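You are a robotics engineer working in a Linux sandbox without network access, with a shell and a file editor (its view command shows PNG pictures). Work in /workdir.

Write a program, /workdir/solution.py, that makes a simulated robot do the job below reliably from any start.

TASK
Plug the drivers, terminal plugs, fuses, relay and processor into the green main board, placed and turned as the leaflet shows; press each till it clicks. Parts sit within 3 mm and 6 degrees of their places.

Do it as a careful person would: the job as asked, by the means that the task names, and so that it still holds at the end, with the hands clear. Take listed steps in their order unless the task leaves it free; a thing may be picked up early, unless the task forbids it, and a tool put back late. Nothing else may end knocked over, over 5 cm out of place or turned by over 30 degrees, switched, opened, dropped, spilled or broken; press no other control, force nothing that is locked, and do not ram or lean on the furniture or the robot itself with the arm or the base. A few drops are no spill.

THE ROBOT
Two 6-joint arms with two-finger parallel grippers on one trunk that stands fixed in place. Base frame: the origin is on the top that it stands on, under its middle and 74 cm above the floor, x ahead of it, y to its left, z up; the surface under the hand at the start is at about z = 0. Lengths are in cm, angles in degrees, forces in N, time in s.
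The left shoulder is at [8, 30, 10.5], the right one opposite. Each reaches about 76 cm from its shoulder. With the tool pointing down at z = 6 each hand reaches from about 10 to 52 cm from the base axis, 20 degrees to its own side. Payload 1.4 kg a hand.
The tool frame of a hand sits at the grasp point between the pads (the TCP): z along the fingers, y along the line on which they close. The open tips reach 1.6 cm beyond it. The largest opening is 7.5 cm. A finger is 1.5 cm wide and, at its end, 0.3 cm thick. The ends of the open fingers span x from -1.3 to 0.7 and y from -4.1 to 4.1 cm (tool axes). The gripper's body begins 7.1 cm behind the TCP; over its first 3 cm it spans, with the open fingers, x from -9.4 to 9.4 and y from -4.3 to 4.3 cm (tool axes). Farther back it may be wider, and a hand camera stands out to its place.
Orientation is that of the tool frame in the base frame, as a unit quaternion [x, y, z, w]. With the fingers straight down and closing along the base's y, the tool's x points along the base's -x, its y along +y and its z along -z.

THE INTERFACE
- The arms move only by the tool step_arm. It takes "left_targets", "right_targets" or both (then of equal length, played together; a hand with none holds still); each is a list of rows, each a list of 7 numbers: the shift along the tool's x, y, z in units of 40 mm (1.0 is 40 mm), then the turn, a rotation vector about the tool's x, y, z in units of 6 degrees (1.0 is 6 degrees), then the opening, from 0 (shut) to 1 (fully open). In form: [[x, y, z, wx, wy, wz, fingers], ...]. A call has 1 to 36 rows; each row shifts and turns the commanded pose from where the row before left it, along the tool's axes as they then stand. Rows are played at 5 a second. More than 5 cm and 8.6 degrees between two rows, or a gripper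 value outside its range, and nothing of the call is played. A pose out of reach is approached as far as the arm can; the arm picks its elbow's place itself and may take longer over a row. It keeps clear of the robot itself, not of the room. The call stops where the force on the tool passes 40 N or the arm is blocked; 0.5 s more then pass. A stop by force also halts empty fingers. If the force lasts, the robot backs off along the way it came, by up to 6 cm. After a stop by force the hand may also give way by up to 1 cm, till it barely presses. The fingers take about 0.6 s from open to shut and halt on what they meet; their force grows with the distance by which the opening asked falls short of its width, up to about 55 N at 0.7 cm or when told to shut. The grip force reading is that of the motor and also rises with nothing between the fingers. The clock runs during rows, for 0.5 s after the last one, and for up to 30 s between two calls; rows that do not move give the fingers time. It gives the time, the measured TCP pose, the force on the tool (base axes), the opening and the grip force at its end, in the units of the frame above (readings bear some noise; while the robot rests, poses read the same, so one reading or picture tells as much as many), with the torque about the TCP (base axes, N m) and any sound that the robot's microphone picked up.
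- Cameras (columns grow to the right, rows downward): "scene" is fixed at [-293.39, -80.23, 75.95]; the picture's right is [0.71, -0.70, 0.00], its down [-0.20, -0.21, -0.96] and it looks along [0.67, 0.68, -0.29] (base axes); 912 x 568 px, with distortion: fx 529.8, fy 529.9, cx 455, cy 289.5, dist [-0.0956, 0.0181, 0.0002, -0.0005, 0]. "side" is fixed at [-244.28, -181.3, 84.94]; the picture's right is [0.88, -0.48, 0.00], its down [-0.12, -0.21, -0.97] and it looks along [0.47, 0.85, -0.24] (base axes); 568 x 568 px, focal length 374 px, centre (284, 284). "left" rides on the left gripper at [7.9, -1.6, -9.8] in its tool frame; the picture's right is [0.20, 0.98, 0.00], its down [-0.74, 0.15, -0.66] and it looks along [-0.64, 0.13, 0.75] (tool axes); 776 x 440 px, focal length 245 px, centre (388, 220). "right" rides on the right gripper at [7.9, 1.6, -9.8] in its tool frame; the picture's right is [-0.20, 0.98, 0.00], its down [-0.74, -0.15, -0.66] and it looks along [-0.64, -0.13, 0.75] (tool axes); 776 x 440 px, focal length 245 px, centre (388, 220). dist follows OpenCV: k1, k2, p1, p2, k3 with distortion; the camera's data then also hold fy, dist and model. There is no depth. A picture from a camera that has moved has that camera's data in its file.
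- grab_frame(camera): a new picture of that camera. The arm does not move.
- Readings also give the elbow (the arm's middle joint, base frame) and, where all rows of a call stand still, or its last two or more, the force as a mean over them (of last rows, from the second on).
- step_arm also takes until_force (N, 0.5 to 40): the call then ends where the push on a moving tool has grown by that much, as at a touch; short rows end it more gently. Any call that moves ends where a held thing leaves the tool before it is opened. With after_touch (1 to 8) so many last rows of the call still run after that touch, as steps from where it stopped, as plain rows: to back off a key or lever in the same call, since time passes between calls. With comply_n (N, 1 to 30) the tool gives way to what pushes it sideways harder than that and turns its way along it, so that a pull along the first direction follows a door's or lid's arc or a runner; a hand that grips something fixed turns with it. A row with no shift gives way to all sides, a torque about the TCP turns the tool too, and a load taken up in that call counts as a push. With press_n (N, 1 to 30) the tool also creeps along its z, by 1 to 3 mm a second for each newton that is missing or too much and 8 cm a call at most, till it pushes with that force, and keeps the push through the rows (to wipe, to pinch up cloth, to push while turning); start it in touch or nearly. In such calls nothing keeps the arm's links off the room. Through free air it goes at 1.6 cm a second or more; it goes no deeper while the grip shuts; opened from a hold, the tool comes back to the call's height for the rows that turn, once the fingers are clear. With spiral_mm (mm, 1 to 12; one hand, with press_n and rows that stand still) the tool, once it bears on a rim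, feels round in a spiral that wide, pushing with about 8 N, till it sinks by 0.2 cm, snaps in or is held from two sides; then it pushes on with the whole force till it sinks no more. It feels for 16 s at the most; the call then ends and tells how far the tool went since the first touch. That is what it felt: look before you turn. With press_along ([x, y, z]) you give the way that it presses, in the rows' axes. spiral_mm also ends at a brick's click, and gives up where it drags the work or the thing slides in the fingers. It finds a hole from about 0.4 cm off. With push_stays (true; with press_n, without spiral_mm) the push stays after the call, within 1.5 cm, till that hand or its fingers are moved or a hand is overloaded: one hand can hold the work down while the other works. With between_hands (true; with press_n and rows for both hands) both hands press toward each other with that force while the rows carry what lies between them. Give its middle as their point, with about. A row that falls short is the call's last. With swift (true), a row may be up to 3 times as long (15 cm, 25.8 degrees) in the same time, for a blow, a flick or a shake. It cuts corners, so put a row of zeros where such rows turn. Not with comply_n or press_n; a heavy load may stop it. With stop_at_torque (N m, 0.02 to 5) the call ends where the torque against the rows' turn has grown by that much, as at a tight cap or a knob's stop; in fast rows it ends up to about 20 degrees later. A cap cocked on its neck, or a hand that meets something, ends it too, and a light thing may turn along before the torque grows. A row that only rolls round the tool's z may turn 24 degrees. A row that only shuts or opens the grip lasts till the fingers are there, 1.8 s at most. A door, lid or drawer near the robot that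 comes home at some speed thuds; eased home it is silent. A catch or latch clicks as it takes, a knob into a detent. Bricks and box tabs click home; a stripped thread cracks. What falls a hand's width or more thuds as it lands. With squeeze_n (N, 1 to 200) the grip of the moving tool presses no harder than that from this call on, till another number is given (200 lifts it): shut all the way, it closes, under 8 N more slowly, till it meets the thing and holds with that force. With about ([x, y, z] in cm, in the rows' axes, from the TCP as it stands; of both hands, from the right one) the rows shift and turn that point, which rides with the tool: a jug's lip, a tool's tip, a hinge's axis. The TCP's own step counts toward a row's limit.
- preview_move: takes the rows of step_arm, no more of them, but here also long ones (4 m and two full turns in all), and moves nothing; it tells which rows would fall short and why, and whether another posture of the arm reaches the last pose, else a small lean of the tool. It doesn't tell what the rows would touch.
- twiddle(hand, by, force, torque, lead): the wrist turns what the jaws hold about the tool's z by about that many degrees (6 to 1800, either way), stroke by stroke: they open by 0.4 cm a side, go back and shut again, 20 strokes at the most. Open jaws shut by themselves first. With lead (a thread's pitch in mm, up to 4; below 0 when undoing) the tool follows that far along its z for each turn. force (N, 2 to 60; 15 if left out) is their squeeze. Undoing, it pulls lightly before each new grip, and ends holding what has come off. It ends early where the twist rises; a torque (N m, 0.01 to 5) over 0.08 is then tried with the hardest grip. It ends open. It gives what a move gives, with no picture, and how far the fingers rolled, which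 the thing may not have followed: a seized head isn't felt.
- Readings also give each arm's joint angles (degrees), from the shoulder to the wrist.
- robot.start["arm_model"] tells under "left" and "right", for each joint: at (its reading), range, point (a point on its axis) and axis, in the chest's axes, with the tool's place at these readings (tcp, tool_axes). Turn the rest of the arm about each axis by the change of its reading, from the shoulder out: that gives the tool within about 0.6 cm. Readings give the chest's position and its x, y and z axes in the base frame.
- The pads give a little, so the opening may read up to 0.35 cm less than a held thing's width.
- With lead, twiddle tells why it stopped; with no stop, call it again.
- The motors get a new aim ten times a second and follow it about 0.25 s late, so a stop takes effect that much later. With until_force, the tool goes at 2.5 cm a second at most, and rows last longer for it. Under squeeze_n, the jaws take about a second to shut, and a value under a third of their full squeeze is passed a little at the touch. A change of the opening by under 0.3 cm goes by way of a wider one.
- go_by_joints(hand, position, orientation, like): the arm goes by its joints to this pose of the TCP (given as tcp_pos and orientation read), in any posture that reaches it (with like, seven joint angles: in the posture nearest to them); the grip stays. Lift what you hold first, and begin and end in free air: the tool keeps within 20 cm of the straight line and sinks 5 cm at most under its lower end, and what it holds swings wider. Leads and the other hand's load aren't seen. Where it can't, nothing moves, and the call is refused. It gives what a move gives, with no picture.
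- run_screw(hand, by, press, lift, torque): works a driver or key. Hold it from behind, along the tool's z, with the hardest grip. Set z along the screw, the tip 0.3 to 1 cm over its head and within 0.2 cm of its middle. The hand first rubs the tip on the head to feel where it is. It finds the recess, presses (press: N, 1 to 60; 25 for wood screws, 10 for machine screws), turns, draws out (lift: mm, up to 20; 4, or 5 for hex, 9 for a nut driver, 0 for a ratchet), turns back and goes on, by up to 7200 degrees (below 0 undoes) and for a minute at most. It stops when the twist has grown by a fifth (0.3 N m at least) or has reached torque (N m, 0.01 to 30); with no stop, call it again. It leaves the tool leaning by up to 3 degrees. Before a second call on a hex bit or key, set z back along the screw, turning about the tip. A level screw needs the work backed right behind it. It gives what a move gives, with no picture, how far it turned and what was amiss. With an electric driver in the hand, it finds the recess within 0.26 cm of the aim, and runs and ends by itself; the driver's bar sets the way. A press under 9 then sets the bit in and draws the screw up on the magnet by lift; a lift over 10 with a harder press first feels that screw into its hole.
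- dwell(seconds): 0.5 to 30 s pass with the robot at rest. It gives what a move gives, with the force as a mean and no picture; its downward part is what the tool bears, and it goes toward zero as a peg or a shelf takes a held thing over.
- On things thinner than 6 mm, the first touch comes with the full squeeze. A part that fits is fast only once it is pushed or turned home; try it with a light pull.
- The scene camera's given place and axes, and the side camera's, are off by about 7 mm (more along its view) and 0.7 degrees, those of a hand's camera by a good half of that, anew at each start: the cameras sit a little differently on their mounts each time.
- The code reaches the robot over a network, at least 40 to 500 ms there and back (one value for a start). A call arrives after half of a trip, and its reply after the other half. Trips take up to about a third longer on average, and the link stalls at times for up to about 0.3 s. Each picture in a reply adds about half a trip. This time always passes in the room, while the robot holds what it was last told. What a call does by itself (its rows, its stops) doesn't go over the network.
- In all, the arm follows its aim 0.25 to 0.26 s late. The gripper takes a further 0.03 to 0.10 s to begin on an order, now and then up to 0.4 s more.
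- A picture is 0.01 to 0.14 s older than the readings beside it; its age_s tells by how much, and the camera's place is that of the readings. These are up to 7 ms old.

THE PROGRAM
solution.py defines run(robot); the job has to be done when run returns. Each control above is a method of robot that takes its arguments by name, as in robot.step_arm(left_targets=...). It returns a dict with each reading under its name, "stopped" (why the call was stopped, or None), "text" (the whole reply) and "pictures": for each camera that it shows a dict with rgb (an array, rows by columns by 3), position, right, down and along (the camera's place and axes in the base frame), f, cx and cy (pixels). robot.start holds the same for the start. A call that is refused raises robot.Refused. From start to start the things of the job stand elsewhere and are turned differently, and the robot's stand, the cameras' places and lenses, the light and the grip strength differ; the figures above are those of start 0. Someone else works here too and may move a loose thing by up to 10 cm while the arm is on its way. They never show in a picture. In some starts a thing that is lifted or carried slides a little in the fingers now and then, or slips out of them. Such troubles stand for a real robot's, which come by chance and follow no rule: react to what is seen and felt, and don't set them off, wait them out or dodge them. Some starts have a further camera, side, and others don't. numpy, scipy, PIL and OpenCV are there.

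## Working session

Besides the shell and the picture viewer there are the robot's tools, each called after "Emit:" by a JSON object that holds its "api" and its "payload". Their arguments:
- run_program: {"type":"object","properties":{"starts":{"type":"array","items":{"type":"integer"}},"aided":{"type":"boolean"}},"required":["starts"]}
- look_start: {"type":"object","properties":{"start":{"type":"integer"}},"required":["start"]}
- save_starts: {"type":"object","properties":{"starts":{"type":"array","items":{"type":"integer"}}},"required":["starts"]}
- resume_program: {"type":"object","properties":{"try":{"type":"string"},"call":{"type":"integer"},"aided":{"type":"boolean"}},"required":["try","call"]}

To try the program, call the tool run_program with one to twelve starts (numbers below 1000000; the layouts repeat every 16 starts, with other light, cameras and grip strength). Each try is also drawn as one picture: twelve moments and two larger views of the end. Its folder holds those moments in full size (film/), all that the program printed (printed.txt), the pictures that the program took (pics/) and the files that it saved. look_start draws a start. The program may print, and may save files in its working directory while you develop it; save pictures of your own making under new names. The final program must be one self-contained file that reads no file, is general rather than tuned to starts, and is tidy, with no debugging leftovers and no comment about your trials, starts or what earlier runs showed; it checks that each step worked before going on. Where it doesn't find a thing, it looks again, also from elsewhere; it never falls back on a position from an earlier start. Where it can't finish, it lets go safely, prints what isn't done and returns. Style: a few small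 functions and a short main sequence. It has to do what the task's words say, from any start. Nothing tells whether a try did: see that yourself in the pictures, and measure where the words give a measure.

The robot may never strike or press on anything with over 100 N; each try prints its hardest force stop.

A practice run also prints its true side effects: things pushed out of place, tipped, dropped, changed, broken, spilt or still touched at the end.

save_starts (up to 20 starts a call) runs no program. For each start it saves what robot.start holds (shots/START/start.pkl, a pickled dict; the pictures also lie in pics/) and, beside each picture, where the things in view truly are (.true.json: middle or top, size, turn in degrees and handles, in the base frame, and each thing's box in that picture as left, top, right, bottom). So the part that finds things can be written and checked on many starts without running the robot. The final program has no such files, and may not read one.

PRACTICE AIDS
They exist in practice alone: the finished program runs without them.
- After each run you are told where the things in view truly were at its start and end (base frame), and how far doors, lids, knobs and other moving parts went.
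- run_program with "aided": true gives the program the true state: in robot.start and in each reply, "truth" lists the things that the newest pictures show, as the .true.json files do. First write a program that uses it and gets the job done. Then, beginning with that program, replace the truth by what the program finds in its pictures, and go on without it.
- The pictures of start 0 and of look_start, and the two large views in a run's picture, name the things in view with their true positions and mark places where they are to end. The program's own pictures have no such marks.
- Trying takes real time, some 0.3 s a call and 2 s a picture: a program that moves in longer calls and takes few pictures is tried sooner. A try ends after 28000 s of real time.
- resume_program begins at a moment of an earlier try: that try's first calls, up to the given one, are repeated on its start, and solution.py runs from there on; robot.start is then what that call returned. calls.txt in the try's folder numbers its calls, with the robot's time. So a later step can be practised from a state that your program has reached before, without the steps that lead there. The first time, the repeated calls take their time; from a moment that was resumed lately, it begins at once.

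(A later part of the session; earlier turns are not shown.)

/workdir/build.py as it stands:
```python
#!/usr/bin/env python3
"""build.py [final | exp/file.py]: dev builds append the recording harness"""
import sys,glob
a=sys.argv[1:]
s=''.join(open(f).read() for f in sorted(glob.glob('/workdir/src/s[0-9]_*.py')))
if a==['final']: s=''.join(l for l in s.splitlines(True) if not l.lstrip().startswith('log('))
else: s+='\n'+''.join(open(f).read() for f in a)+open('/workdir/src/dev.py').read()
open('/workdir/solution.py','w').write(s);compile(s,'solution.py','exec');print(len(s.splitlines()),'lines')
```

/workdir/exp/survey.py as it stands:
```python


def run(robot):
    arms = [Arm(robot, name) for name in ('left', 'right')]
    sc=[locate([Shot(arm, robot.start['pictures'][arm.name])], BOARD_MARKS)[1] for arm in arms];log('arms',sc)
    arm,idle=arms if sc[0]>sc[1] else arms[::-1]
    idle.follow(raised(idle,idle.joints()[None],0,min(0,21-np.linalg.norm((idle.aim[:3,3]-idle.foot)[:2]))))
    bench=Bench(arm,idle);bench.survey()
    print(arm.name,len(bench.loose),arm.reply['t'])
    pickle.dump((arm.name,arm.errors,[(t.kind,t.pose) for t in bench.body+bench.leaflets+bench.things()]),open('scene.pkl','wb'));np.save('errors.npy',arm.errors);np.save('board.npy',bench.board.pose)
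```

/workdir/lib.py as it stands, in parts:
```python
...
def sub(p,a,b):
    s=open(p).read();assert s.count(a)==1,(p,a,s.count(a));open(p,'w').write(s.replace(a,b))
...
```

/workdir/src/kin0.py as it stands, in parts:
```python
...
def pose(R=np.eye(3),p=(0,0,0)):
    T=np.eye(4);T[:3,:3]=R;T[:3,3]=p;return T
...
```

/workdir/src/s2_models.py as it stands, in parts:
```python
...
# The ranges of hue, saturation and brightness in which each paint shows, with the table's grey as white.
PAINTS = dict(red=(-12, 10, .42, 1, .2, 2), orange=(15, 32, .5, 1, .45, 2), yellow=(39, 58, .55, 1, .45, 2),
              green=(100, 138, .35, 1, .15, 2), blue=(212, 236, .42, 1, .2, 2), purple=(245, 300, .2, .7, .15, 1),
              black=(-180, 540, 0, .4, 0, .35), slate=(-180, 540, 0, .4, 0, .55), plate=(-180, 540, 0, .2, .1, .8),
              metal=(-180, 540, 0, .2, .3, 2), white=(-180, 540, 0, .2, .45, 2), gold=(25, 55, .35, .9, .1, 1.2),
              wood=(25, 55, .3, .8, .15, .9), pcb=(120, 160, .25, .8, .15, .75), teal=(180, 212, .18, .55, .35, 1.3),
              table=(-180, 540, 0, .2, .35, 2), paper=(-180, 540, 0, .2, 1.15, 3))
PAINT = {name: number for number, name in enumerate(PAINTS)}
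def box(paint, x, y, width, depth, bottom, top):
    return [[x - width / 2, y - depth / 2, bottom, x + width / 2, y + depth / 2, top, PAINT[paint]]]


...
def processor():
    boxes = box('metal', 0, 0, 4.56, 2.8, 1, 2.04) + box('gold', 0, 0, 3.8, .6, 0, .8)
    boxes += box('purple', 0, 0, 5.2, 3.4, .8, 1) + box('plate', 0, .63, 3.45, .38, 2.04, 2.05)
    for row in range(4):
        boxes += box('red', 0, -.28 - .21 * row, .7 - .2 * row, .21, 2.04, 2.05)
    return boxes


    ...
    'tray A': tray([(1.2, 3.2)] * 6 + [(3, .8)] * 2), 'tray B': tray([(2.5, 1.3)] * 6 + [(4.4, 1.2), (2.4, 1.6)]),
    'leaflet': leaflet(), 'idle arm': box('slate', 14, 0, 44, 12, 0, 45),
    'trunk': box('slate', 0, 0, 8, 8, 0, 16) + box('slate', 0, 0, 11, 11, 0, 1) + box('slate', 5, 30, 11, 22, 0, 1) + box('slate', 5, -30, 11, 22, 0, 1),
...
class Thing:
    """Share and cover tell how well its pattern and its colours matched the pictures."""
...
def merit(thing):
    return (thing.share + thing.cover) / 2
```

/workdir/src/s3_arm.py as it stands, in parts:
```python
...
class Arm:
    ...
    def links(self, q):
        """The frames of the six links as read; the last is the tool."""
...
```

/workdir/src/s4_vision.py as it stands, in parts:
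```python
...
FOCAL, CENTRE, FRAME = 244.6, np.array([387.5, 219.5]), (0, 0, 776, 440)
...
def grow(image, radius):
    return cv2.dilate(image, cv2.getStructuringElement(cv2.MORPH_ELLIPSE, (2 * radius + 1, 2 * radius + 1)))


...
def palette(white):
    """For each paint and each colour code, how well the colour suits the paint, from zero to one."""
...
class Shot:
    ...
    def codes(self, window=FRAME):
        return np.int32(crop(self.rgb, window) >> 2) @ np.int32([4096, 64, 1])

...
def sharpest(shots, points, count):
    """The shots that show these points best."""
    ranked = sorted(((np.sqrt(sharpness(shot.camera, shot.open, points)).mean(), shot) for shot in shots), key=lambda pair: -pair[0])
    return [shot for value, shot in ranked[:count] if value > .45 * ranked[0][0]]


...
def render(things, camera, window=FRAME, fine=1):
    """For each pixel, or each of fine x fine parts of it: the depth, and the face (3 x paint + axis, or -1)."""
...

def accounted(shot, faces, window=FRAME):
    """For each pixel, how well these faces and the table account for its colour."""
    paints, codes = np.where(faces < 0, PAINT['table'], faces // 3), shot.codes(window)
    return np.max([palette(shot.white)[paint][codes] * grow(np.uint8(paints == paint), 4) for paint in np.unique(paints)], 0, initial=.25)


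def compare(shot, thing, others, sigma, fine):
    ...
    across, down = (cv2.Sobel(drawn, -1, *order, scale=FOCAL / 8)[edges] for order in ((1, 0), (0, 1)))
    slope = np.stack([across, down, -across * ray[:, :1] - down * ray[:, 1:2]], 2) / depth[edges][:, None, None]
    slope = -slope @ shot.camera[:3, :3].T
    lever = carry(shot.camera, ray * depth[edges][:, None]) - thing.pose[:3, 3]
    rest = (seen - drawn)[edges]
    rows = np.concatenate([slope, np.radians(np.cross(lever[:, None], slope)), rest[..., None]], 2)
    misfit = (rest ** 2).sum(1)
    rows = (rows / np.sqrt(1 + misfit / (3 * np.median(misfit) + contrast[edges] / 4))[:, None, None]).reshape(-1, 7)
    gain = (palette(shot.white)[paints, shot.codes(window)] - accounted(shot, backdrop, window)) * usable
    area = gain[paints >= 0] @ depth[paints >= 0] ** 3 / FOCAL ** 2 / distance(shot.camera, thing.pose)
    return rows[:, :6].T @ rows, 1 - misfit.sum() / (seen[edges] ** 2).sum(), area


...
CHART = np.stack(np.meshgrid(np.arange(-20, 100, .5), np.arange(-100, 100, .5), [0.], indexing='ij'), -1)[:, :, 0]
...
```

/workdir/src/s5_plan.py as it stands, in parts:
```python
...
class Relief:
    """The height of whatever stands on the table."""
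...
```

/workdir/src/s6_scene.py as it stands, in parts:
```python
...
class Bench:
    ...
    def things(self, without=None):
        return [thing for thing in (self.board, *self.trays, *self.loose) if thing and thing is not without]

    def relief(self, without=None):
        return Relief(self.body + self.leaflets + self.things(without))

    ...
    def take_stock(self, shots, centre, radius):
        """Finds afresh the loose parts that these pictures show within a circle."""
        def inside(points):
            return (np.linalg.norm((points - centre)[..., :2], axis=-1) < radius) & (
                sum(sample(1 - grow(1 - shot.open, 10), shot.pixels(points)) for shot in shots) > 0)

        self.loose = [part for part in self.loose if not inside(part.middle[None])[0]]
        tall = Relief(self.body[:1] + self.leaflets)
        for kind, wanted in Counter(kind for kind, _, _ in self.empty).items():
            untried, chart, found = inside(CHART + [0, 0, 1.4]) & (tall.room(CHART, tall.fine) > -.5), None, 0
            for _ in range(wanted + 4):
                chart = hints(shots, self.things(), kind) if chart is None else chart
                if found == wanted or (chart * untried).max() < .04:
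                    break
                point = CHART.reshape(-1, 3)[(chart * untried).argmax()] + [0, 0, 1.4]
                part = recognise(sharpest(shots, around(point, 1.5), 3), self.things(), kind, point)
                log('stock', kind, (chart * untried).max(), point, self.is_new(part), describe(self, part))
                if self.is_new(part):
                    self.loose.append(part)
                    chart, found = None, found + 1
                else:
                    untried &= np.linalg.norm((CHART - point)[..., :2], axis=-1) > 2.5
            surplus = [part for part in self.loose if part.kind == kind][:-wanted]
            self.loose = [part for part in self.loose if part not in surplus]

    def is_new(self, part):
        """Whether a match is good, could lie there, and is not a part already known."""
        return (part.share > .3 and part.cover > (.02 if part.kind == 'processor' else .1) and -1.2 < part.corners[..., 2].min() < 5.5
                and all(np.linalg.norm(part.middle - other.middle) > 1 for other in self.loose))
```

```bash
cd /workdir && export OMP_NUM_THREADS=1 PYTHONUNBUFFERED=1 && cat > e.py <<'E'
from lib import sub
p='src/s2_models.py'
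sub(p,"purple=(245, 300, .2, .7, .15, 1)","purple=(248, 280, .2, .7, .15, 1)")
sub(p,"black=(-180, 540, 0, .4, 0, .35)","black=(-180, 540, 0, .4, 0, .42)")
sub(p,"metal=(-180, 540, 0, .2, .3, 2)","metal=(-180, 540, 0, .2, .4, 2)")
sub(p,"table=(-180, 540, 0, .2, .35, 2)","table=(-180, 540, 0, .1, .5, 1.3)")
sub(p,"box('plate', 0, .63","box('white', 0, .63")
sub(p,"box('slate', 14, 0, 44, 12, 0, 45),","box('slate', 14, 0, 44, 16, 0, 45),\n    'shoulder': box('slate', 0, 0, 9, 9, -10.5, 4), 'upper arm': box('slate', 0, 0, 8, 10, -4, 31),")
p='src/s4_vision.py'
sub(p,"""else 4)
""","""else 4)
        limbs = [Thing(*limb) for limb in zip(('shoulder', 'upper arm'), self.arm.links(self.joints))]
        self.open[render(limbs, self.camera)[1] >= 0] = 0
""")
sub('src/s2_models.py',"    return (thing.share + thing.cover) / 2","    \"\"\"How believable a match is; parts seldom lie on their heads.\"\"\"\n    return thing.share + thing.cover - .25 * (thing.pose[2, 2] < -.5)")
p='src/s6_scene.py'
sub(p,"(self.board, *self.trays, *self.loose)","(*self.body, self.board, *self.trays, *self.loose)")
sub(p,"Relief(self.body + self.leaflets + ","Relief(self.leaflets + ")
sub(p,"Relief(self.body[:1] + self.leaflets)","Relief(self.body + self.leaflets)")
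sub(p,"tall.fine) > -.5)","tall.fine) > -1.2)")
sub(p,"-1.2 < part","-2 < part")
sub('src/s4_vision.py',"value > .45 * ranked","value > .3 * ranked")
E
python3 e.py; python3 t8.py 010_start7 010_start12 010_start0 010_start4 010_start6 010_start13 | grep -E "False|relay|proc|==|tilt 1[0-9][0-9]" | cut -c1-200; ./build.py exp/survey.py
```

```text
stock relay 0.19 [10.5 14.5  1.4] True relay at [ 9.91 14.6   1.66] r 16 up [ 0.02 -0.05  1.  ] yaw 110 sh 0.87 cv 0.16 | d [-0.19  0.25  0.06] tilt 3/0 dyaw -1
stock processor 0.22 [40.5  9.5  1.4] True processor at [42.91  9.    0.95] r 42 up [ 0.   -0.01  1.  ] yaw -150 sh 0.90 cv 0.14 | d [-0.16 -0.2  -0.05] tilt 0/0 dyaw -1
== 010_start7 16 70
stock relay 0.29 [ 63.  -53.    1.4] True relay at [ 63.05 -52.96   1.72] r 61 up [-0.02 -0.05  1.  ] yaw -92 sh 0.90 cv 0.55 | d [-0.42 -0.15  0.12] tilt 3/0 dyaw 0
stock processor 0.27 [ 41.5 -60.5   1.4] True processor at [ 42.78 -62.04   1.13] r 49 up [-0.03  0.03  1.  ] yaw 47 sh 0.79 cv 0.17 | d [-0.46 -0.04  0.13] tilt 2/0 dyaw -1
== 010_start12 16 69
stock plug 0.14 [44.5  9.   1.4] False plug at [49.29  8.41 -2.93] r 48 up [-0.65  0.37 -0.67] yaw -129 sh 0.32 cv 0.46 | d [-11.97  -6.13  -3.63] tilt 132/90 dyaw -80
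stock orange fuse 0.25 [67.5 35.5  1.4] True orange fuse at [66.93 35.5   2.12] r 61 up [-0.02 -0.97 -0.23] yaw 125 sh 0.92 cv 1.24 | d [-0.28  0.03  0.32] tilt 103/105 dyaw -0
stock relay 0.18 [16.5 10.   1.4] True relay at [17.02 10.12  2.79] r 23 up [ 0.02 -0.04  1.  ] yaw 151 sh 0.84 cv 0.24 | d [ 0.16 -0.06  0.19] tilt 3/0 dyaw -2
stock processor 0.2 [15.5 15.   1.4] True processor at [13.01 14.5   0.98] r 17 up [0.05 0.05 1.  ] yaw -155 sh 0.89 cv 0.44 | d [-0.04 -0.07 -0.02] tilt 4/0 dyaw 1
== 010_start0 16 66
stock yellow fuse 0.1 [ 38.  -17.    1.4] False yellow fuse at [ 37.65 -16.98   0.58] r 34 up [ 0.02 -0.99 -0.15] yaw -102 sh 0.78 cv -0.05 | d [-0.11  0.16  0.18] tilt 98/90 dyaw 1
stock relay 0.3 [ 66.5 -35.5   1.4] True relay at [ 66.41 -35.75   1.26] r 61 up [0.   1.   0.03] yaw 144 sh 0.95 cv 0.77 | d [-0.03  0.01 -0.14] tilt 88/90 dyaw -0
stock processor 0.12 [ 61.5 -55.5   1.4] False processor at [ 63.43 -53.8    0.89] r 62 up [-0.03  0.34  0.94] yaw -148 sh 0.87 cv -0.06 | d [-0.18  0.09 -0.11] tilt 20/27 dyaw 1
stock processor 0.07 [ 61.  -53.    1.4] False processor at [ 63.43 -53.8    0.96] r 62 up [-0.02  0.36  0.93] yaw -148 sh 0.88 cv -0.03 | d [-0.18  0.1  -0.04] tilt 21/27 dyaw 1
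== 010_start4 14 64
stock plug 0.17 [ 37.5 -33.5   1.4] True plug at [ 37.17 -33.48   2.13] r 31 up [-0.04  0.   -1.  ] yaw 111 sh 0.65 cv 0.48 | d [-0.04  0.04  0.83] tilt 177/0 dyaw 179
stock plug 0.13 [ 39.  -64.    1.4] True plug at [ 38.23 -62.85   3.16] r 46 up [ 0.02 -0.05 -1.  ] yaw -34 sh 0.86 cv 0.54 | d [-0.09  0.37  0.86] tilt 177/0 dyaw -1
stock relay 0.17 [ 22.5 -47.5   1.4] False relay at [ 21.91 -47.5    1.89] r 24 up [-0.94  0.   -0.35] yaw -104 sh 0.86 cv 0.10 | d [-0.    0.12 -0.11] tilt 111/115 dyaw 178
stock relay 0.11 [-8.5 11.5  1.4] False relay at [-9.35 13.68  2.17] r 46 up [-0.74 -0.57 -0.35] yaw -8 sh 0.86 cv 0.07 | d [-31.25  61.3    0.17] tilt 110/115 dyaw -86
stock relay 0.1 [-3.5 14.5  1.4] False relay at [-6.26 11.78  3.65] r 44 up [ 0.81 -0.23  0.54] yaw 179 sh 0.44 cv 0.03 | d [-28.16  59.4    1.65] tilt 58/115 dyaw 101
stock relay 0.09 [-16.5   0.5   1.4] True relay at [-15.27   0.05   2.87] r 37 up [ 0.43 -0.02  0.9 ] yaw 118 sh 0.48 cv 0.89 | d [-37.17  47.67   0.87] tilt 25/115 dyaw 40
stock processor 0.14 [ 22.  -64.5   1.4] True processor at [ 21.8  -67.13   1.18] r 40 up [-0.03  0.02  1.  ] yaw -83 sh 0.88 cv 0.34
== 010_start6 16 64
stock plug 0.17 [ 38.  -53.5   1.4] False plug at [ 37.84 -53.29   1.24] r 39 up [-0.    0.18  0.98] yaw 46 sh 0.27 cv -0.12 | d [-0.14  0.1  -0.06] tilt 10/0 dyaw 0
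stock plug 0.05 [ 40.5 -53.    1.4] False plug at [ 42.64 -50.9    2.67] r 42 up [ 1.    0.05 -0.04] yaw 94 sh 0.47 cv -0.09 | d [-0.14 -0.21  0.37] tilt 92/0 dyaw -127
stock relay 0.28 [ 44.  -63.    1.4] True relay at [ 43.99 -63.15   1.57] r 50 up [-0.01 -0.07  1.  ] yaw -90 sh 0.92 cv 0.50 | d [-0.1  -0.06 -0.03] tilt 4/0 dyaw -1
stock processor 0.18 [ 59.5 -56.    1.4] False processor at [ 62.23 -56.64   0.88] r 62 up [0.   0.01 1.  ] yaw 153 sh 0.86 cv -0.02
stock processor 0.09 [ 60.  -53.5   1.4] False processor at [ 61.27 -56.29   1.16] r 61 up [-0.24  0.03  0.97] yaw -26 sh 0.73 cv -0.07
stock processor 0.06 [ 62.  -55.5   1.4] False processor at [ 62.29 -56.76   0.82] r 62 up [0.01 0.02 1.  ] yaw 153 sh 0.86 cv -0.03
stock processor 0.05 [ 59.  -58.5   1.4] False processor at [ 62.23 -56.63   0.89] r 62 up [0.   0.01 1.  ] yaw 154 sh 0.85 cv -0.02
== 010_start13 14 69
1043 lines
```

```bash
cd /workdir && export OMP_NUM_THREADS=1 PYTHONUNBUFFERED=1 && cat > e.py <<'E'
from lib import sub
p='src/s2_models.py'
sub(p,"orange=(15, 32, .5, 1, .45, 2), yellow=(39, 58, .55, 1, .45, 2)","orange=(16, 32, .45, 1, .45, 3), yellow=(41, 64, .4, 1, .5, 3)")
p='src/s4_vision.py'
sub(p,"def accounted(shot, faces, window=FRAME):","def accounted(shot, faces, window=FRAME, slack=4):")
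sub(p,"grow(np.uint8(paints == paint), 4) for paint in np.unique(paints)], 0, initial=.25)","grow(np.uint8(paints == paint), slack) for paint in np.unique(paints)], 0, initial=slack / 16)")
sub(p,"(palette(shot.white)[paints, shot.codes(window)] - accounted","(accounted(shot, 3 * paints, window, 1) - accounted")
p='src/s6_scene.py'
sub(p,"part.share > .3 and part.cover > (.02 if part.kind == 'processor' else .1)","part.share > share and part.cover > cover")
sub(p,"        return (part.share > share","        share, cover = dict(processor=(.5, 0), relay=(.55, .08)).get(part.kind, (.3, .08))\n        return (part.share > share")
sub(p,"> -1.2), None, 0","> -1.2) & (CHART[..., 0] > -8), None, 0")
E
python3 e.py; python3 t8.py  010_start4 010_start6 010_start13 010_start7| grep -E "False|relay|proc|==|tilt 1[0-9][0-9]" | cut -c1-200; ./build.py exp/survey.py
```

```text
stock relay 0.3 [ 66.5 -35.5   1.4] True relay at [ 66.41 -35.75   1.26] r 61 up [0.   1.   0.03] yaw 144 sh 0.95 cv 0.82 | d [-0.03  0.01 -0.14] tilt 88/90 dyaw -0
stock processor 0.12 [ 61.5 -55.5   1.4] True processor at [ 63.43 -53.8    0.89] r 62 up [-0.03  0.34  0.94] yaw -148 sh 0.87 cv 0.13 | d [-0.18  0.09 -0.11] tilt 20/27 dyaw 1
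== 010_start4 16 65
stock plug 0.17 [ 37.5 -33.5   1.4] True plug at [ 37.17 -33.48   2.13] r 31 up [-0.04  0.   -1.  ] yaw 111 sh 0.65 cv 0.55 | d [-0.04  0.04  0.83] tilt 177/0 dyaw 179
stock plug 0.13 [ 39.  -64.    1.4] True plug at [ 38.23 -62.85   3.16] r 46 up [ 0.02 -0.05 -1.  ] yaw -34 sh 0.86 cv 0.58 | d [-0.09  0.37  0.86] tilt 177/0 dyaw -1
stock relay 0.17 [ 22.5 -47.5   1.4] True relay at [ 21.91 -47.5    1.89] r 24 up [-0.94  0.   -0.35] yaw -104 sh 0.86 cv 0.17 | d [-0.    0.12 -0.11] tilt 111/115 dyaw 178
stock processor 0.14 [ 22.  -64.5   1.4] True processor at [ 21.8  -67.12   1.18] r 40 up [-0.03  0.02  1.  ] yaw -83 sh 0.88 cv 0.48
== 010_start6 16 62
stock plug 0.17 [ 38.  -53.5   1.4] False plug at [ 37.84 -53.29   1.24] r 39 up [-0.    0.18  0.98] yaw 46 sh 0.27 cv 0.09 | d [-0.14  0.1  -0.06] tilt 10/0 dyaw 0
stock plug 0.05 [ 40.5 -53.    1.4] False plug at [ 42.64 -50.9    2.67] r 42 up [ 1.    0.05 -0.04] yaw 94 sh 0.47 cv -0.03 | d [-0.14 -0.21  0.37] tilt 92/0 dyaw -127
stock relay 0.28 [ 44.  -63.    1.4] True relay at [ 43.99 -63.15   1.57] r 50 up [-0.01 -0.07  1.  ] yaw -90 sh 0.92 cv 0.62 | d [-0.1  -0.06 -0.03] tilt 4/0 dyaw -1
stock processor 0.18 [ 59.5 -56.    1.4] True processor at [ 62.23 -56.64   0.88] r 62 up [0.   0.01 1.  ] yaw 153 sh 0.86 cv 0.13
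== 010_start13 15 60
stock relay 0.19 [10.5 14.5  1.4] True relay at [ 9.91 14.6   1.66] r 16 up [ 0.02 -0.05  1.  ] yaw 110 sh 0.87 cv 0.27 | d [-0.19  0.25  0.06] tilt 3/0 dyaw -1
stock processor 0.22 [40.5  9.5  1.4] True processor at [42.91  9.    0.95] r 42 up [ 0.   -0.01  1.  ] yaw -150 sh 0.90 cv 0.19 | d [-0.16 -0.2  -0.05] tilt 0/0 dyaw -1
== 010_start7 16 61
1044 lines
```

Emit:
{"api": "run_program", "payload": {"starts": [1,2,3,5,8,9,10,11,14,15], "aided": true}}

```text
start 1: the program ran to its end; ended at 103 s after 43 calls; force stops 0; side effects: none; picture: runs/011_start1/film.png
truly, at the start (base frame, cm): green main board middle [38.1, 23.1, 1.4], turned -138.0 degrees; motor driver middle [65.5, 46.3, 1.2], turned 133.0 degrees; motor driver middle [55.8, 44.3, 2.1], turned 74.0 degrees; motor driver middle [60.0, 54.7, 1.2], turned 166.0 degrees; motor driver middle [40.7, 45.5, 1.2], turned -129.0 degrees; motor driver middle [35.6, 40.1, 1.2], turned 134.0 degrees; motor driver middle [51.1, 53.2, 1.2], turned 14.0 degrees; terminal plug middle [10.5, 2.8, 1.3], turned 105.0 degrees; terminal plug middle [46.6, 8.0, 1.3], turned -44.0 degrees; terminal plug middle [37.3, -2.9, 1.3], turned -157.0 degrees; terminal plug middle [18.3, 21.8, 1.3], turned 97.0 degrees; terminal plug middle [32.6, -7.8, 1.3], turned 93.0 degrees; terminal plug middle [11.2, 11.7, 1.3], turned -148.0 degrees; plug-in fuse middle [64.4, 25.7, 1.1], turned 177.0 degrees; plug-in fuse middle [60.1, 24.7, 0.4], turned -31.0 degrees; power relay middle [40.1, 5.9, 1.6], turned -81.0 degrees
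truly, at the end (base frame, cm): green main board middle [38.1, 23.1, 1.4], turned -138.0 degrees; motor driver middle [65.5, 46.3, 1.2], turned 133.0 degrees; motor driver middle [55.8, 44.3, 2.1], turned 74.0 degrees; motor driver middle [60.0, 54.7, 1.2], turned 166.0 degrees; motor driver middle [40.7, 45.5, 1.2], turned -129.0 degrees; motor driver middle [35.6, 40.1, 1.2], turned 134.0 degrees; motor driver middle [51.1, 53.2, 1.2], turned 14.0 degrees; terminal plug middle [46.6, 8.0, 1.3], turned -44.0 degrees; terminal plug middle [37.3, -2.9, 1.3], turned -157.0 degrees; terminal plug middle [18.3, 21.8, 1.3], turned 97.0 degrees; terminal plug middle [32.6, -7.8, 1.3], turned 93.0 degrees; terminal plug middle [11.2, 11.7, 1.3], turned -148.0 degrees; plug-in fuse middle [64.4, 25.7, 1.1], turned 177.0 degrees; plug-in fuse middle [60.1, 24.7, 0.4], turned -31.0 degrees; power relay middle [40.1, 5.9, 1.6], turned -81.0 degrees; drive unit leaflet middle [68.5, 3.8, 13.3], turned -134.0 degrees
left 16 102.3
real 208 s, cpu 80 s

start 2: the program ran to its end; ended at 19 s after 11 calls; force stops 0; side effects: none; picture: runs/011_start2/film.png
truly, at the start (base frame, cm): green main board middle [41.0, 21.5, 1.4], turned -136.0 degrees; motor driver middle [50.9, 13.6, 1.2], turned 143.0 degrees; motor driver middle [64.5, 19.1, 1.2], turned 67.0 degrees; motor driver middle [73.9, 29.6, 1.2], turned 25.0 degrees; motor driver middle [51.9, 48.3, 2.2], turned 155.0 degrees; motor driver middle [39.2, 43.1, 1.2], turned 113.0 degrees; terminal plug middle [45.5, 0.4, 1.3], turned -145.0 degrees; terminal plug middle [49.1, 2.8, 1.3], turned -20.0 degrees; terminal plug middle [34.6, 39.7, 1.3], turned -110.0 degrees; plug-in fuse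 middle [70.9, 40.3, 0.4], turned -32.0 degrees; plug-in fuse middle [58.3, 19.1, 0.4], turned -20.0 degrees; processor module middle [29.2, 33.9, 1.0], turned 100.0 degrees; drive unit parts board middle [59.2, 38.2, 1.0], turned -134.0 degrees; drive unit parts board middle [28.0, -2.0, 1.0], turned -134.0 degrees; drive unit leaflet middle [60.4, -4.1, 13.3], turned -136.0 degrees
truly, at the end (base frame, cm): green main board middle [41.0, 21.5, 1.4], turned -136.0 degrees; motor driver middle [50.9, 13.6, 1.2], turned 143.0 degrees; motor driver middle [64.5, 19.1, 1.2], turned 67.0 degrees; motor driver middle [73.9, 29.6, 1.2], turned 25.0 degrees; motor driver middle [39.2, 43.1, 1.2], turned 113.0 degrees; terminal plug middle [45.5, 0.4, 1.3], turned -145.0 degrees; terminal plug middle [49.1, 2.8, 1.3], turned -20.0 degrees; terminal plug middle [21.6, 14.3, 0.7], turned -138.0 degrees; terminal plug middle [12.2, 15.1, 1.3], turned -163.0 degrees; terminal plug middle [34.6, 39.7, 1.3], turned -110.0 degrees; terminal plug middle [27.9, -0.2, 2.3], turned 136.0 degrees; plug-in fuse middle [58.3, 19.1, 0.4], turned -20.0 degrees; power relay middle [14.3, -6.1, 1.6], turned 77.0 degrees; processor module middle [29.2, 33.9, 1.0], turned 100.0 degrees; drive unit parts board middle [28.0, -2.0, 1.0], turned -134.0 degrees; drive unit leaflet middle [60.4, -4.1, 13.3], turned -136.0 degrees
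[11] Traceback (most recent call last):
  File "solution.py", line 1039, in run
    try: _run(Recorder(robot))
         ~~~~^^^^^^^^^^^^^^^^^
  File "solution.py", line 996, in run
    bench=Bench(arm,idle);bench.survey()
                          ~~~~~~~~~~~~^^
  File "solution.py", line 938, in survey
    raise Setback('the main board is not in sight')
<run_path>.Setback: the main board is not in sight

real 15 s, cpu 3 s

start 3: the program ran to its end; ended at 22 s after 11 calls; force stops 0; side effects: none; picture: runs/011_start3/film.png
truly, at the start (base frame, cm): green main board middle [26.7, 34.0, 1.4], turned 134.0 degrees; motor driver middle [56.0, 59.0, 1.2], turned -49.0 degrees; motor driver middle [50.4, 30.5, 1.2], turned 45.0 degrees; motor driver middle [51.9, 61.9, 1.2], turned -129.0 degrees; motor driver middle [40.9, 39.1, 1.2], turned 21.0 degrees; terminal plug middle [25.4, -5.9, 1.3], turned 64.0 degrees; terminal plug middle [21.5, -4.2, 1.3], turned -126.0 degrees; plug-in fuse middle [58.5, 28.0, 0.4], turned 28.0 degrees; power relay middle [41.2, 12.2, 1.6], turned -52.0 degrees; processor module middle [42.4, 21.9, 1.0], turned 17.0 degrees; drive unit parts board middle [14.0, 9.7, 1.0], turned -143.0 degrees; drive unit parts board middle [52.1, 46.2, 1.0], turned -135.0 degrees; drive unit leaflet middle [54.7, 7.1, 13.3], turned -134.0 degrees
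truly, at the end (base frame, cm): green main board middle [26.7, 34.0, 1.4], turned 134.0 degrees; motor driver middle [56.0, 59.0, 1.2], turned -49.0 degrees; motor driver middle [50.4, 30.5, 1.2], turned 45.0 degrees; motor driver middle [51.9, 61.9, 1.2], turned -129.0 degrees; motor driver middle [63.0, 53.7, 1.2], turned -99.0 degrees; motor driver middle [40.9, 39.1, 1.2], turned 21.0 degrees; motor driver middle [67.0, 44.9, 1.1], turned 92.0 degrees; terminal plug middle [26.7, 4.6, 2.3], turned -134.0 degrees; terminal plug middle [25.4, -5.9, 1.3], turned 64.0 degrees; terminal plug middle [21.5, -4.2, 1.3], turned -126.0 degrees; plug-in fuse middle [55.6, 43.1, 1.4], turned 150.0 degrees; plug-in fuse middle [58.5, 28.0, 0.4], turned 28.0 degrees; power relay middle [41.2, 12.2, 1.6], turned -52.0 degrees; processor module middle [42.4, 21.9, 1.0], turned 17.0 degrees; drive unit parts board middle [52.1, 46.2, 1.0], turned -135.0 degrees; drive unit parts board middle [14.0, 9.7, 1.0], turned -143.0 degrees
[11] Traceback (most recent call last):
  File "solution.py", line 1039, in run
    try: _run(Recorder(robot))
         ~~~~^^^^^^^^^^^^^^^^^
  File "solution.py", line 996, in run
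    bench=Bench(arm,idle);bench.survey()
                          ~~~~~~~~~~~~^^
  File "solution.py", line 938, in survey
    raise Setback('the main board is not in sight')
<run_path>.Setback: the main board is not in sight

real 18 s, cpu 3 s

start 5: the program ran to its end; ended at 101 s after 43 calls; force stops 0; side effects: none; picture: runs/011_start5/film.png
truly, at the start (base frame, cm): green main board middle [31.6, 23.5, 1.4], turned -135.0 degrees; motor driver middle [59.7, 48.2, 1.2], turned 25.0 degrees; motor driver middle [58.3, 33.0, 2.2], turned -134.0 degrees; motor driver middle [45.3, 19.9, 1.2], turned 102.0 degrees; motor driver middle [50.2, 13.6, 1.2], turned -166.0 degrees; motor driver middle [43.1, 53.9, 1.2], turned -43.0 degrees; terminal plug middle [35.7, 2.3, 1.3], turned 107.0 degrees; plug-in fuse middle [70.0, 39.8, 0.4], turned 36.0 degrees; plug-in fuse middle [57.4, 24.6, 0.8], turned 71.0 degrees; power relay middle [13.4, -9.1, 1.6], turned 75.0 degrees; processor module middle [40.4, 10.2, 1.0], turned -173.0 degrees; drive unit parts board middle [51.4, 39.4, 1.0], turned -130.0 degrees; drive unit parts board middle [16.1, 3.0, 1.0], turned -135.0 degrees; drive unit leaflet middle [55.9, -2.2, 13.3], turned -137.0 degrees
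truly, at the end (base frame, cm): green main board middle [31.6, 23.5, 1.4], turned -135.0 degrees; motor driver middle [59.7, 48.2, 1.2], turned 25.0 degrees; motor driver middle [58.3, 33.0, 2.2], turned -134.0 degrees; motor driver middle [45.3, 19.9, 1.2], turned 102.0 degrees; motor driver middle [50.2, 13.6, 1.2], turned -166.0 degrees; motor driver middle [21.0, 30.1, 1.2], turned -53.0 degrees; motor driver middle [43.1, 53.9, 1.2], turned -43.0 degrees; terminal plug middle [8.5, 11.3, 2.3], turned 173.0 degrees; terminal plug middle [23.1, 1.8, 2.3], turned 128.0 degrees; terminal plug middle [15.8, 24.5, 1.3], turned 30.0 degrees; terminal plug middle [35.7, 2.3, 1.3], turned 107.0 degrees; terminal plug middle [11.2, -2.3, 2.3], turned 71.0 degrees; plug-in fuse middle [70.0, 39.8, 0.4], turned 36.0 degrees; plug-in fuse middle [57.4, 24.6, 0.8], turned 71.0 degrees; power relay middle [13.4, -9.1, 1.6], turned 75.0 degrees; processor module middle [40.4, 10.2, 1.0], turned -173.0 degrees
left 16 101.1
real 214 s, cpu 84 s

start 8: the program ran to its end; ended at 97 s after 43 calls; force stops 0; side effects: none; picture: runs/011_start8/film.png
truly, at the start (base frame, cm): green main board middle [31.0, 23.7, 1.4], turned -138.0 degrees; motor driver middle [55.6, 18.3, 1.2], turned -111.0 degrees; motor driver middle [46.1, 49.5, 2.2], turned 58.0 degrees; motor driver middle [62.2, 45.6, 1.2], turned -180.0 degrees; motor driver middle [50.3, 15.8, 1.2], turned -97.0 degrees; motor driver middle [18.1, 30.1, 1.2], turned 110.0 degrees; terminal plug middle [28.9, -3.7, 1.3], turned -42.0 degrees; terminal plug middle [44.0, 7.9, 1.3], turned 72.0 degrees; terminal plug middle [30.8, -7.7, 1.3], turned 90.0 degrees; plug-in fuse middle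 [47.1, 55.5, 0.4], turned 63.0 degrees; plug-in fuse middle [40.4, 47.0, 0.4], turned -128.0 degrees; power relay middle [9.1, -6.6, 1.6], turned 169.0 degrees; processor module middle [38.3, 1.6, 1.0], turned -102.0 degrees; drive unit parts board middle [16.1, 3.0, 1.0], turned -135.0 degrees; drive unit leaflet middle [55.8, -2.9, 13.3], turned -136.0 degrees; drive unit parts board middle [52.4, 38.2, 1.0], turned -134.0 degrees
truly, at the end (base frame, cm): green main board middle [31.0, 23.7, 1.4], turned -138.0 degrees; motor driver middle [55.6, 18.3, 1.2], turned -111.0 degrees; motor driver middle [50.3, 15.8, 1.2], turned -97.0 degrees; motor driver middle [18.1, 30.1, 1.2], turned 110.0 degrees; motor driver middle [59.0, 32.5, 2.2], turned -89.0 degrees; terminal plug middle [28.9, -3.7, 1.3], turned -42.0 degrees; terminal plug middle [16.1, -5.4, 2.3], turned -70.0 degrees; terminal plug middle [4.9, 11.5, 1.3], turned 63.0 degrees; terminal plug middle [44.0, 7.9, 1.3], turned 72.0 degrees; terminal plug middle [30.8, -7.7, 1.3], turned 90.0 degrees; power relay middle [9.1, -6.6, 1.6], turned 169.0 degrees; processor module middle [38.3, 1.6, 1.0], turned -102.0 degrees; drive unit parts board middle [16.1, 3.0, 1.0], turned -135.0 degrees; drive unit leaflet middle [55.8, -2.9, 13.3], turned -136.0 degrees
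truly, parts that move: brown mailer left front ear turns from 90 (shut) to 0 (open) degrees: -0 at the start, -0 to -0 on the way, -0 at the end; brown mailer left outer wall turns from 90 (shut) to 0 (open) degrees: -0 at the start, -0 to -0 on the way, -0 at the end; brown mailer left inner wall turns from 90 (shut) to 0 (open) degrees: 0 at the start, 0 to 0 on the way, 0 at the end; brown mailer left lid wing turns from 90 (shut) to 0 (open) degrees: 0 at the start, 0 to 0 on the way, 0 at the end; brown mailer lid turns from 90 (shut) to 0 (open) degrees: -0 at the start, -0 to -0 on the way, -0 at the end
left 16 96.4
real 191 s, cpu 80 s

start 9: the program ran to its end; ended at 18 s after 11 calls; force stops 0; side effects: none; picture: runs/011_start9/film.png
truly, at the start (base frame, cm): green main board middle [25.7, -31.0, 1.4], turned -90.0 degrees; motor driver middle [29.1, -12.1, 2.2], turned 74.0 degrees; motor driver middle [25.2, -6.1, 2.2], turned -171.0 degrees; motor driver middle [42.5, -9.6, 1.8], turned 117.0 degrees; motor driver middle [45.5, -0.9, 1.2], turned 167.0 degrees; motor driver middle [13.4, -11.0, 1.2], turned 39.0 degrees; terminal plug middle [45.6, -47.1, 1.3], turned 65.0 degrees; terminal plug middle [37.8, -41.8, 1.3], turned -1.0 degrees; terminal plug middle [47.2, -63.9, 1.3], turned 72.0 degrees; terminal plug middle [30.4, -47.5, 0.7], turned -170.0 degrees; terminal plug middle [36.5, -49.9, 2.3], turned 57.0 degrees; terminal plug middle [44.6, -36.3, 1.3], turned -45.0 degrees; plug-in fuse middle [41.6, -27.7, 0.4], turned 144.0 degrees; plug-in fuse middle [35.9, -6.6, 1.4], turned -171.0 degrees; power relay middle [13.9, -59.0, 1.6], turned 82.0 degrees; processor module middle [24.1, -68.1, 1.0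], turned -70.0 degrees
truly, at the end (base frame, cm): green main board middle [25.7, -31.0, 1.4], turned -90.0 degrees; motor driver middle [29.1, -12.1, 2.2], turned 74.0 degrees; motor driver middle [25.2, -6.1, 2.2], turned -171.0 degrees; motor driver middle [42.5, -9.6, 1.8], turned 117.0 degrees; motor driver middle [45.5, -0.9, 1.2], turned 167.0 degrees; motor driver middle [13.4, -11.0, 1.2], turned 39.0 degrees; terminal plug middle [45.6, -47.1, 1.3], turned 65.0 degrees; terminal plug middle [37.8, -41.8, 1.3], turned -1.0 degrees; terminal plug middle [47.2, -63.9, 1.3], turned 72.0 degrees; terminal plug middle [30.4, -47.5, 0.7], turned -170.0 degrees; terminal plug middle [36.5, -49.9, 2.3], turned 57.0 degrees; terminal plug middle [44.6, -36.3, 1.3], turned -45.0 degrees; plug-in fuse middle [41.6, -27.7, 0.4], turned 144.0 degrees; plug-in fuse middle [35.9, -6.6, 1.4], turned -171.0 degrees; power relay middle [13.9, -59.0, 1.6], turned 82.0 degrees; processor module middle [24.1, -68.1, 1.0], turned -70.0 degrees
[11] Traceback (most recent call last):
  File "solution.py", line 1039, in run
    try: _run(Recorder(robot))
         ~~~~^^^^^^^^^^^^^^^^^
  File "solution.py", line 996, in run
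    bench=Bench(arm,idle);bench.survey()
                          ~~~~~~~~~~~~^^
  File "solution.py", line 938, in survey
    raise Setback('the main board is not in sight')
<run_path>.Setback: the main board is not in sight

real 15 s, cpu 3 s

start 10: the program ran to its end; ended at 23 s after 11 calls; force stops 0; side effects: none; picture: runs/011_start10/film.png
truly, at the start (base frame, cm): green main board middle [32.6, 28.3, 1.4], turned -52.0 degrees; motor driver middle [48.9, 15.3, 1.2], turned 156.0 degrees; motor driver middle [71.9, 27.8, 1.2], turned 118.0 degrees; motor driver middle [54.7, 56.0, 1.2], turned 90.0 degrees; motor driver middle [53.1, 40.2, 2.2], turned -75.0 degrees; motor driver middle [50.6, 30.3, 1.1], turned -19.0 degrees; motor driver middle [49.1, 52.6, 1.2], turned 118.0 degrees; terminal plug middle [15.9, 9.7, 2.3], turned -32.0 degrees; terminal plug middle [30.1, 9.1, 1.3], turned -146.0 degrees; terminal plug middle [55.1, 13.4, 1.3], turned 128.0 degrees; terminal plug middle [11.7, -3.1, 1.3], turned -70.0 degrees; terminal plug middle [41.4, -1.6, 1.3], turned 1.0 degrees; terminal plug middle [47.2, 9.0, 1.3], turned 108.0 degrees; plug-in fuse middle [75.5, 30.2, 0.4], turned 16.0 degrees; plug-in fuse middle [63.4, 30.9, 1.4], turned 89.0 degrees; power relay middle [26.3, -4.1, 2.6], turned -1.0 degrees
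truly, at the end (base frame, cm): green main board middle [32.6, 28.3, 1.4], turned -52.0 degrees; motor driver middle [48.9, 15.3, 1.2], turned 156.0 degrees; motor driver middle [71.9, 27.8, 1.2], turned 118.0 degrees; motor driver middle [54.7, 56.0, 1.2], turned 90.0 degrees; motor driver middle [53.1, 40.2, 2.2], turned -75.0 degrees; motor driver middle [50.6, 30.3, 1.1], turned -19.0 degrees; motor driver middle [49.1, 52.6, 1.2], turned 118.0 degrees; terminal plug middle [15.9, 9.7, 2.3], turned -32.0 degrees; terminal plug middle [30.1, 9.1, 1.3], turned -146.0 degrees; terminal plug middle [55.1, 13.4, 1.3], turned 128.0 degrees; terminal plug middle [11.7, -3.1, 1.3], turned -70.0 degrees; terminal plug middle [41.4, -1.6, 1.3], turned 1.0 degrees; terminal plug middle [47.2, 9.0, 1.3], turned 108.0 degrees; plug-in fuse middle [75.5, 30.2, 0.4], turned 16.0 degrees; plug-in fuse middle [63.4, 30.9, 1.4], turned 89.0 degrees; power relay middle [26.3, -4.1, 2.6], turned -1.0 degrees
[11] Traceback (most recent call last):
  File "solution.py", line 1039, in run
    try: _run(Recorder(robot))
         ~~~~^^^^^^^^^^^^^^^^^
  File "solution.py", line 996, in run
    bench=Bench(arm,idle);bench.survey()
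                          ~~~~~~~~~~~~^^
  File "solution.py", line 938, in survey
    raise Setback('the main board is not in sight')
<run_path>.Setback: the main board is not in sight

real 17 s, cpu 3 s

start 11: the program ran to its end; ended at 102 s after 43 calls; force stops 0; side effects: none; picture: runs/011_start11/film.png
truly, at the start (base frame, cm): green main board middle [25.5, -39.1, 1.4], turned 64.0 degrees; motor driver middle [16.5, -27.9, 1.2], turned -67.0 degrees; motor driver middle [30.7, -4.2, 1.2], turned -165.0 degrees; motor driver middle [33.6, -13.8, 1.2], turned 97.0 degrees; motor driver middle [10.4, 0.8, 1.2], turned 120.0 degrees; terminal plug middle [51.8, -22.7, 1.3], turned -12.0 degrees; terminal plug middle [62.5, -47.5, 2.3], turned 62.0 degrees; terminal plug middle [58.7, -60.3, 0.7], turned 38.0 degrees; terminal plug middle [47.7, -58.9, 2.3], turned 170.0 degrees; terminal plug middle [47.9, -17.7, 1.3], turned 17.0 degrees; terminal plug middle [45.0, -23.9, 1.3], turned 8.0 degrees; plug-in fuse middle [36.3, -2.9, 0.4], turned -25.0 degrees; power relay middle [60.3, -32.2, 1.4], turned 151.0 degrees; processor module middle [65.1, -54.5, 1.0], turned 41.0 degrees; drive unit parts board middle [53.3, -48.1, 1.0], turned -39.0 degrees; drive unit parts board middle [17.5, -11.5, 1.0], turned -45.0 degrees
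truly, at the end (base frame, cm): green main board middle [25.5, -39.1, 1.4], turned 64.0 degrees; motor driver middle [16.5, -27.9, 1.2], turned -67.0 degrees; motor driver middle [30.7, -4.2, 1.2], turned -165.0 degrees; motor driver middle [33.6, -13.8, 1.2], turned 97.0 degrees; motor driver middle [2.8, -11.2, 1.2], turned 93.0 degrees; motor driver middle [10.4, 0.8, 1.2], turned 120.0 degrees; motor driver middle [15.2, 0.5, 1.2], turned -145.0 degrees; terminal plug middle [62.5, -47.5, 2.3], turned 62.0 degrees; terminal plug middle [47.7, -58.9, 2.3], turned 170.0 degrees; terminal plug middle [47.9, -17.7, 1.3], turned 17.0 degrees; terminal plug middle [45.0, -23.9, 1.3], turned 8.0 degrees; plug-in fuse middle [13.4, -6.4, 1.4], turned 142.0 degrees; plug-in fuse middle [36.3, -2.9, 0.4], turned -25.0 degrees; power relay middle [60.3, -32.2, 1.4], turned 151.0 degrees; processor module middle [65.1, -54.5, 1.0], turned 41.0 degrees; drive unit leaflet middle [58.9, -8.5, 13.3], turned -44.0 degrees
right 16 101.3
real 209 s, cpu 82 s

start 14: the program ran to its end; ended at 20 s after 11 calls; force stops 0; side effects: none; picture: runs/011_start14/film.png
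truly, at the start (base frame, cm): green main board middle [36.8, -27.5, 1.4], turned 145.0 degrees; motor driver middle [19.3, -36.7, 1.2], turned 87.0 degrees; terminal plug middle [70.9, -44.6, 1.3], turned -13.0 degrees; terminal plug middle [68.5, -50.0, 1.3], turned -10.0 degrees; terminal plug middle [59.8, -56.4, 1.3], turned -71.0 degrees; terminal plug middle [62.6, -33.2, 1.3], turned -44.0 degrees; plug-in fuse middle [35.5, -3.1, 0.4], turned 39.0 degrees; power relay middle [59.8, -36.6, 2.6], turned 37.0 degrees; processor module middle [32.1, -49.6, 1.0], turned -95.0 degrees; drive unit parts board middle [53.5, -47.6, 1.0], turned -45.0 degrees; drive unit parts board middle [17.5, -11.5, 1.0], turned -45.0 degrees; drive unit leaflet middle [58.8, -7.0, 13.3], turned -45.0 degrees
truly, at the end (base frame, cm): green main board middle [36.8, -27.5, 1.4], turned 145.0 degrees; motor driver middle [11.2, -20.1, 2.2], turned 43.0 degrees; terminal plug middle [70.9, -44.6, 1.3], turned -13.0 degrees; terminal plug middle [68.5, -50.0, 1.3], turned -10.0 degrees; terminal plug middle [59.8, -56.4, 1.3], turned -71.0 degrees; terminal plug middle [43.1, -51.2, 2.3], turned -43.0 degrees; terminal plug middle [63.7, -50.6, 1.3], turned -58.0 degrees; terminal plug middle [62.6, -33.2, 1.3], turned -44.0 degrees; plug-in fuse middle [35.5, -3.1, 0.4], turned 39.0 degrees; power relay middle [59.8, -36.6, 2.6], turned 37.0 degrees; processor module middle [32.1, -49.6, 1.0], turned -95.0 degrees; drive unit parts board middle [53.5, -47.6, 1.0], turned -45.0 degrees; drive unit parts board middle [17.5, -11.5, 1.0], turned -45.0 degrees
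[11] Traceback (most recent call last):
  File "solution.py", line 1039, in run
    try: _run(Recorder(robot))
         ~~~~^^^^^^^^^^^^^^^^^
  File "solution.py", line 996, in run
    bench=Bench(arm,idle);bench.survey()
                          ~~~~~~~~~~~~^^
  File "solution.py", line 938, in survey
    raise Setback('the main board is not in sight')
<run_path>.Setback: the main board is not in sight

real 18 s, cpu 3 s

start 15: the program ran to its end; ended at 21 s after 11 calls; force stops 0; side effects: none; picture: runs/011_start15/film.png
truly, at the start (base frame, cm): green main board middle [31.3, 30.6, 1.4], turned 121.0 degrees; motor driver middle [51.3, 17.8, 1.2], turned 58.0 degrees; motor driver middle [64.7, 46.2, 1.1], turned 57.0 degrees; motor driver middle [46.5, 42.0, 2.2], turned 19.0 degrees; motor driver middle [59.0, 13.4, 1.2], turned 34.0 degrees; motor driver middle [62.3, 35.9, 2.1], turned 10.0 degrees; motor driver middle [57.7, 54.3, 1.2], turned 136.0 degrees; terminal plug middle [48.6, 12.4, 1.3], turned -18.0 degrees; terminal plug middle [29.7, -1.2, 2.3], turned -156.0 degrees; terminal plug middle [13.0, 17.4, 1.3], turned -9.0 degrees; terminal plug middle [42.4, 3.9, 1.3], turned -155.0 degrees; plug-in fuse middle [52.6, 12.3, 0.4], turned -163.0 degrees; plug-in fuse middle [73.5, 31.7, 0.4], turned 25.0 degrees; power relay middle [34.8, -11.5, 1.4], turned 58.0 degrees; processor module middle [21.9, 15.1, 2.1], turned -76.0 degrees; drive unit parts board middle [58.4, 39.4, 1.0], turned -137.0 degrees
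truly, at the end (base frame, cm): green main board middle [31.3, 30.6, 1.4], turned 121.0 degrees; motor driver middle [51.3, 17.8, 1.2], turned 58.0 degrees; motor driver middle [64.7, 46.2, 1.1], turned 57.0 degrees; motor driver middle [46.5, 42.0, 2.2], turned 19.0 degrees; motor driver middle [59.0, 13.4, 1.2], turned 34.0 degrees; motor driver middle [62.3, 35.9, 2.1], turned 10.0 degrees; motor driver middle [57.7, 54.3, 1.2], turned 136.0 degrees; terminal plug middle [48.6, 12.4, 1.3], turned -18.0 degrees; terminal plug middle [29.7, -1.2, 2.3], turned -156.0 degrees; terminal plug middle [13.0, 17.4, 1.3], turned -9.0 degrees; terminal plug middle [42.4, 3.9, 1.3], turned -155.0 degrees; terminal plug middle [22.6, 6.5, 2.3], turned -13.0 degrees; terminal plug middle [9.9, 1.3, 1.3], turned -61.0 degrees; plug-in fuse middle [52.6, 12.3, 0.4], turned -163.0 degrees; plug-in fuse middle [73.5, 31.7, 0.4], turned 25.0 degrees; power relay middle [34.8, -11.5, 1.4], turned 58.0 degrees
[11] Traceback (most recent call last):
  File "solution.py", line 1039, in run
    try: _run(Recorder(robot))
         ~~~~^^^^^^^^^^^^^^^^^
  File "solution.py", line 996, in run
    bench=Bench(arm,idle);bench.survey()
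                          ~~~~~~~~~~~~^^
  File "solution.py", line 938, in survey
    raise Setback('the main board is not in sight')
<run_path>.Setback: the main board is not in sight

real 19 s, cpu 2 s
```

```bash
cd /workdir && grep -H "\] board" runs/011*/log.txt | cut -c6-90; for s in 1 5 8 11; do grep calibrate runs/011_start$s/log.txt | tail -1|cut -c1-100;  grep -E "leaflet|False|SAYS|tilt 1[0-9][0-9]" runs/011_start$s/log.txt|cut -c1-170; done; grep calibrate runs/011_start5/log.txt | sed 's/\[[^]]*\] \[/[/'
```

```text
011_start1/log.txt:[11] board 0.16 [  38.   22.    0.   -0.   -0. -136.]
011_start10/log.txt:[11] board 0.1 [ 33.  30.   0.   0.   0. -52.]
011_start11/log.txt:[11] board 0.2 [ 26.  -38.5   0.    0.    0.   64. ]
011_start14/log.txt:[11] board 0.13 [ 37.5 -27.    0.    0.    0.  148. ]
011_start15/log.txt:[11] board 0.11 [ 31.5  30.5   0.    0.    0.  124. ]
011_start2/log.txt:[11] board 0.14 [  41.5   21.5    0.    -0.    -0.  -136. ]
011_start3/log.txt:[11] board 0.06 [ 27.   35.5   0.    0.    0.  128. ]
011_start5/log.txt:[11] board 0.2 [  31.5   24.     0.    -0.    -0.  -136. ]
011_start8/log.txt:[11] board 0.16 [  30.    23.5    0.    -0.    -0.  -140. ]
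011_start9/log.txt:[11] board 0.02 [-5.5 -7.   0.   0.   0.   0. ]
[31] calibrate 0.63 [1.46 1.34 0.84 2.89 1.4  0.9  0.97 1.05 1.43 1.  ] [ -5.  15.  80.  81.  61. -8
[31] leaflet 0.39 [  70.    3.    0.   -0.   -0. -134.]
[43] leaflet 0.39 [  69.    4.    0.   -0.   -0. -134.]
[31] calibrate 0.66 [1.55 0.88 1.33 1.22 0.95 1.63 2.7  0.73 0.9  2.15] [ -1. -60. 160.  28.  78.  9
[31] leaflet 0.37 [  57.    -2.5    0.    -0.    -0.  -136. ]
[43] leaflet 0.35 [  57.    -2.5    0.    -0.    -0.  -136. ]
[31] calibrate 0.66 [2.52 1.21 1.6  1.51 0.79 0.82 1.5  2.08 1.08 2.46] [-14. -56. 148.  45.  59.  7
[31] leaflet 0.34 [  57.5   -3.     0.    -0.    -0.  -134. ]
[43] leaflet 0.35 [  57.    -2.5    0.    -0.    -0.  -134. ]
[31] calibrate 0.63 [1.88 1.27 1.07 2.34 1.59 0.54 1.03 1.19 1.53 2.02] [-69.   8. 112.  81.  73. 10
[31] leaflet 0.31 [ 57.5  -7.    0.    0.    0.  -40. ]
[43] leaflet 0.36 [ 58.5  -7.    0.    0.    0.  -44. ]
[13] calibrate 0.67 [-24. -51. 156.  33.  67. 104.]
[15] calibrate 0.67 [-23.  14. 104.  63.  65.  94.]
[17] calibrate 0.64 [ 24.   1.  98.  70. 113. 112.]
[19] calibrate 0.71 [ 13. -15. 111.  81.  74. -62.]
[21] calibrate 0.57 [ 42. -62. 156.  43. 120. -99.]
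[23] calibrate 0.66 [  64.   -6.  136.   52.  136. -108.]
[25] calibrate 0.73 [ 46.   9. 101.  79. 101. -15.]
[27] calibrate 0.66 [ -4.  15.  80.  80.  69. -85.]
[29] calibrate 0.71 [-28.   8. 123.  42.  49.  87.]
[31] calibrate 0.66 [ -1. -60. 160.  28.  78.  97.]
```

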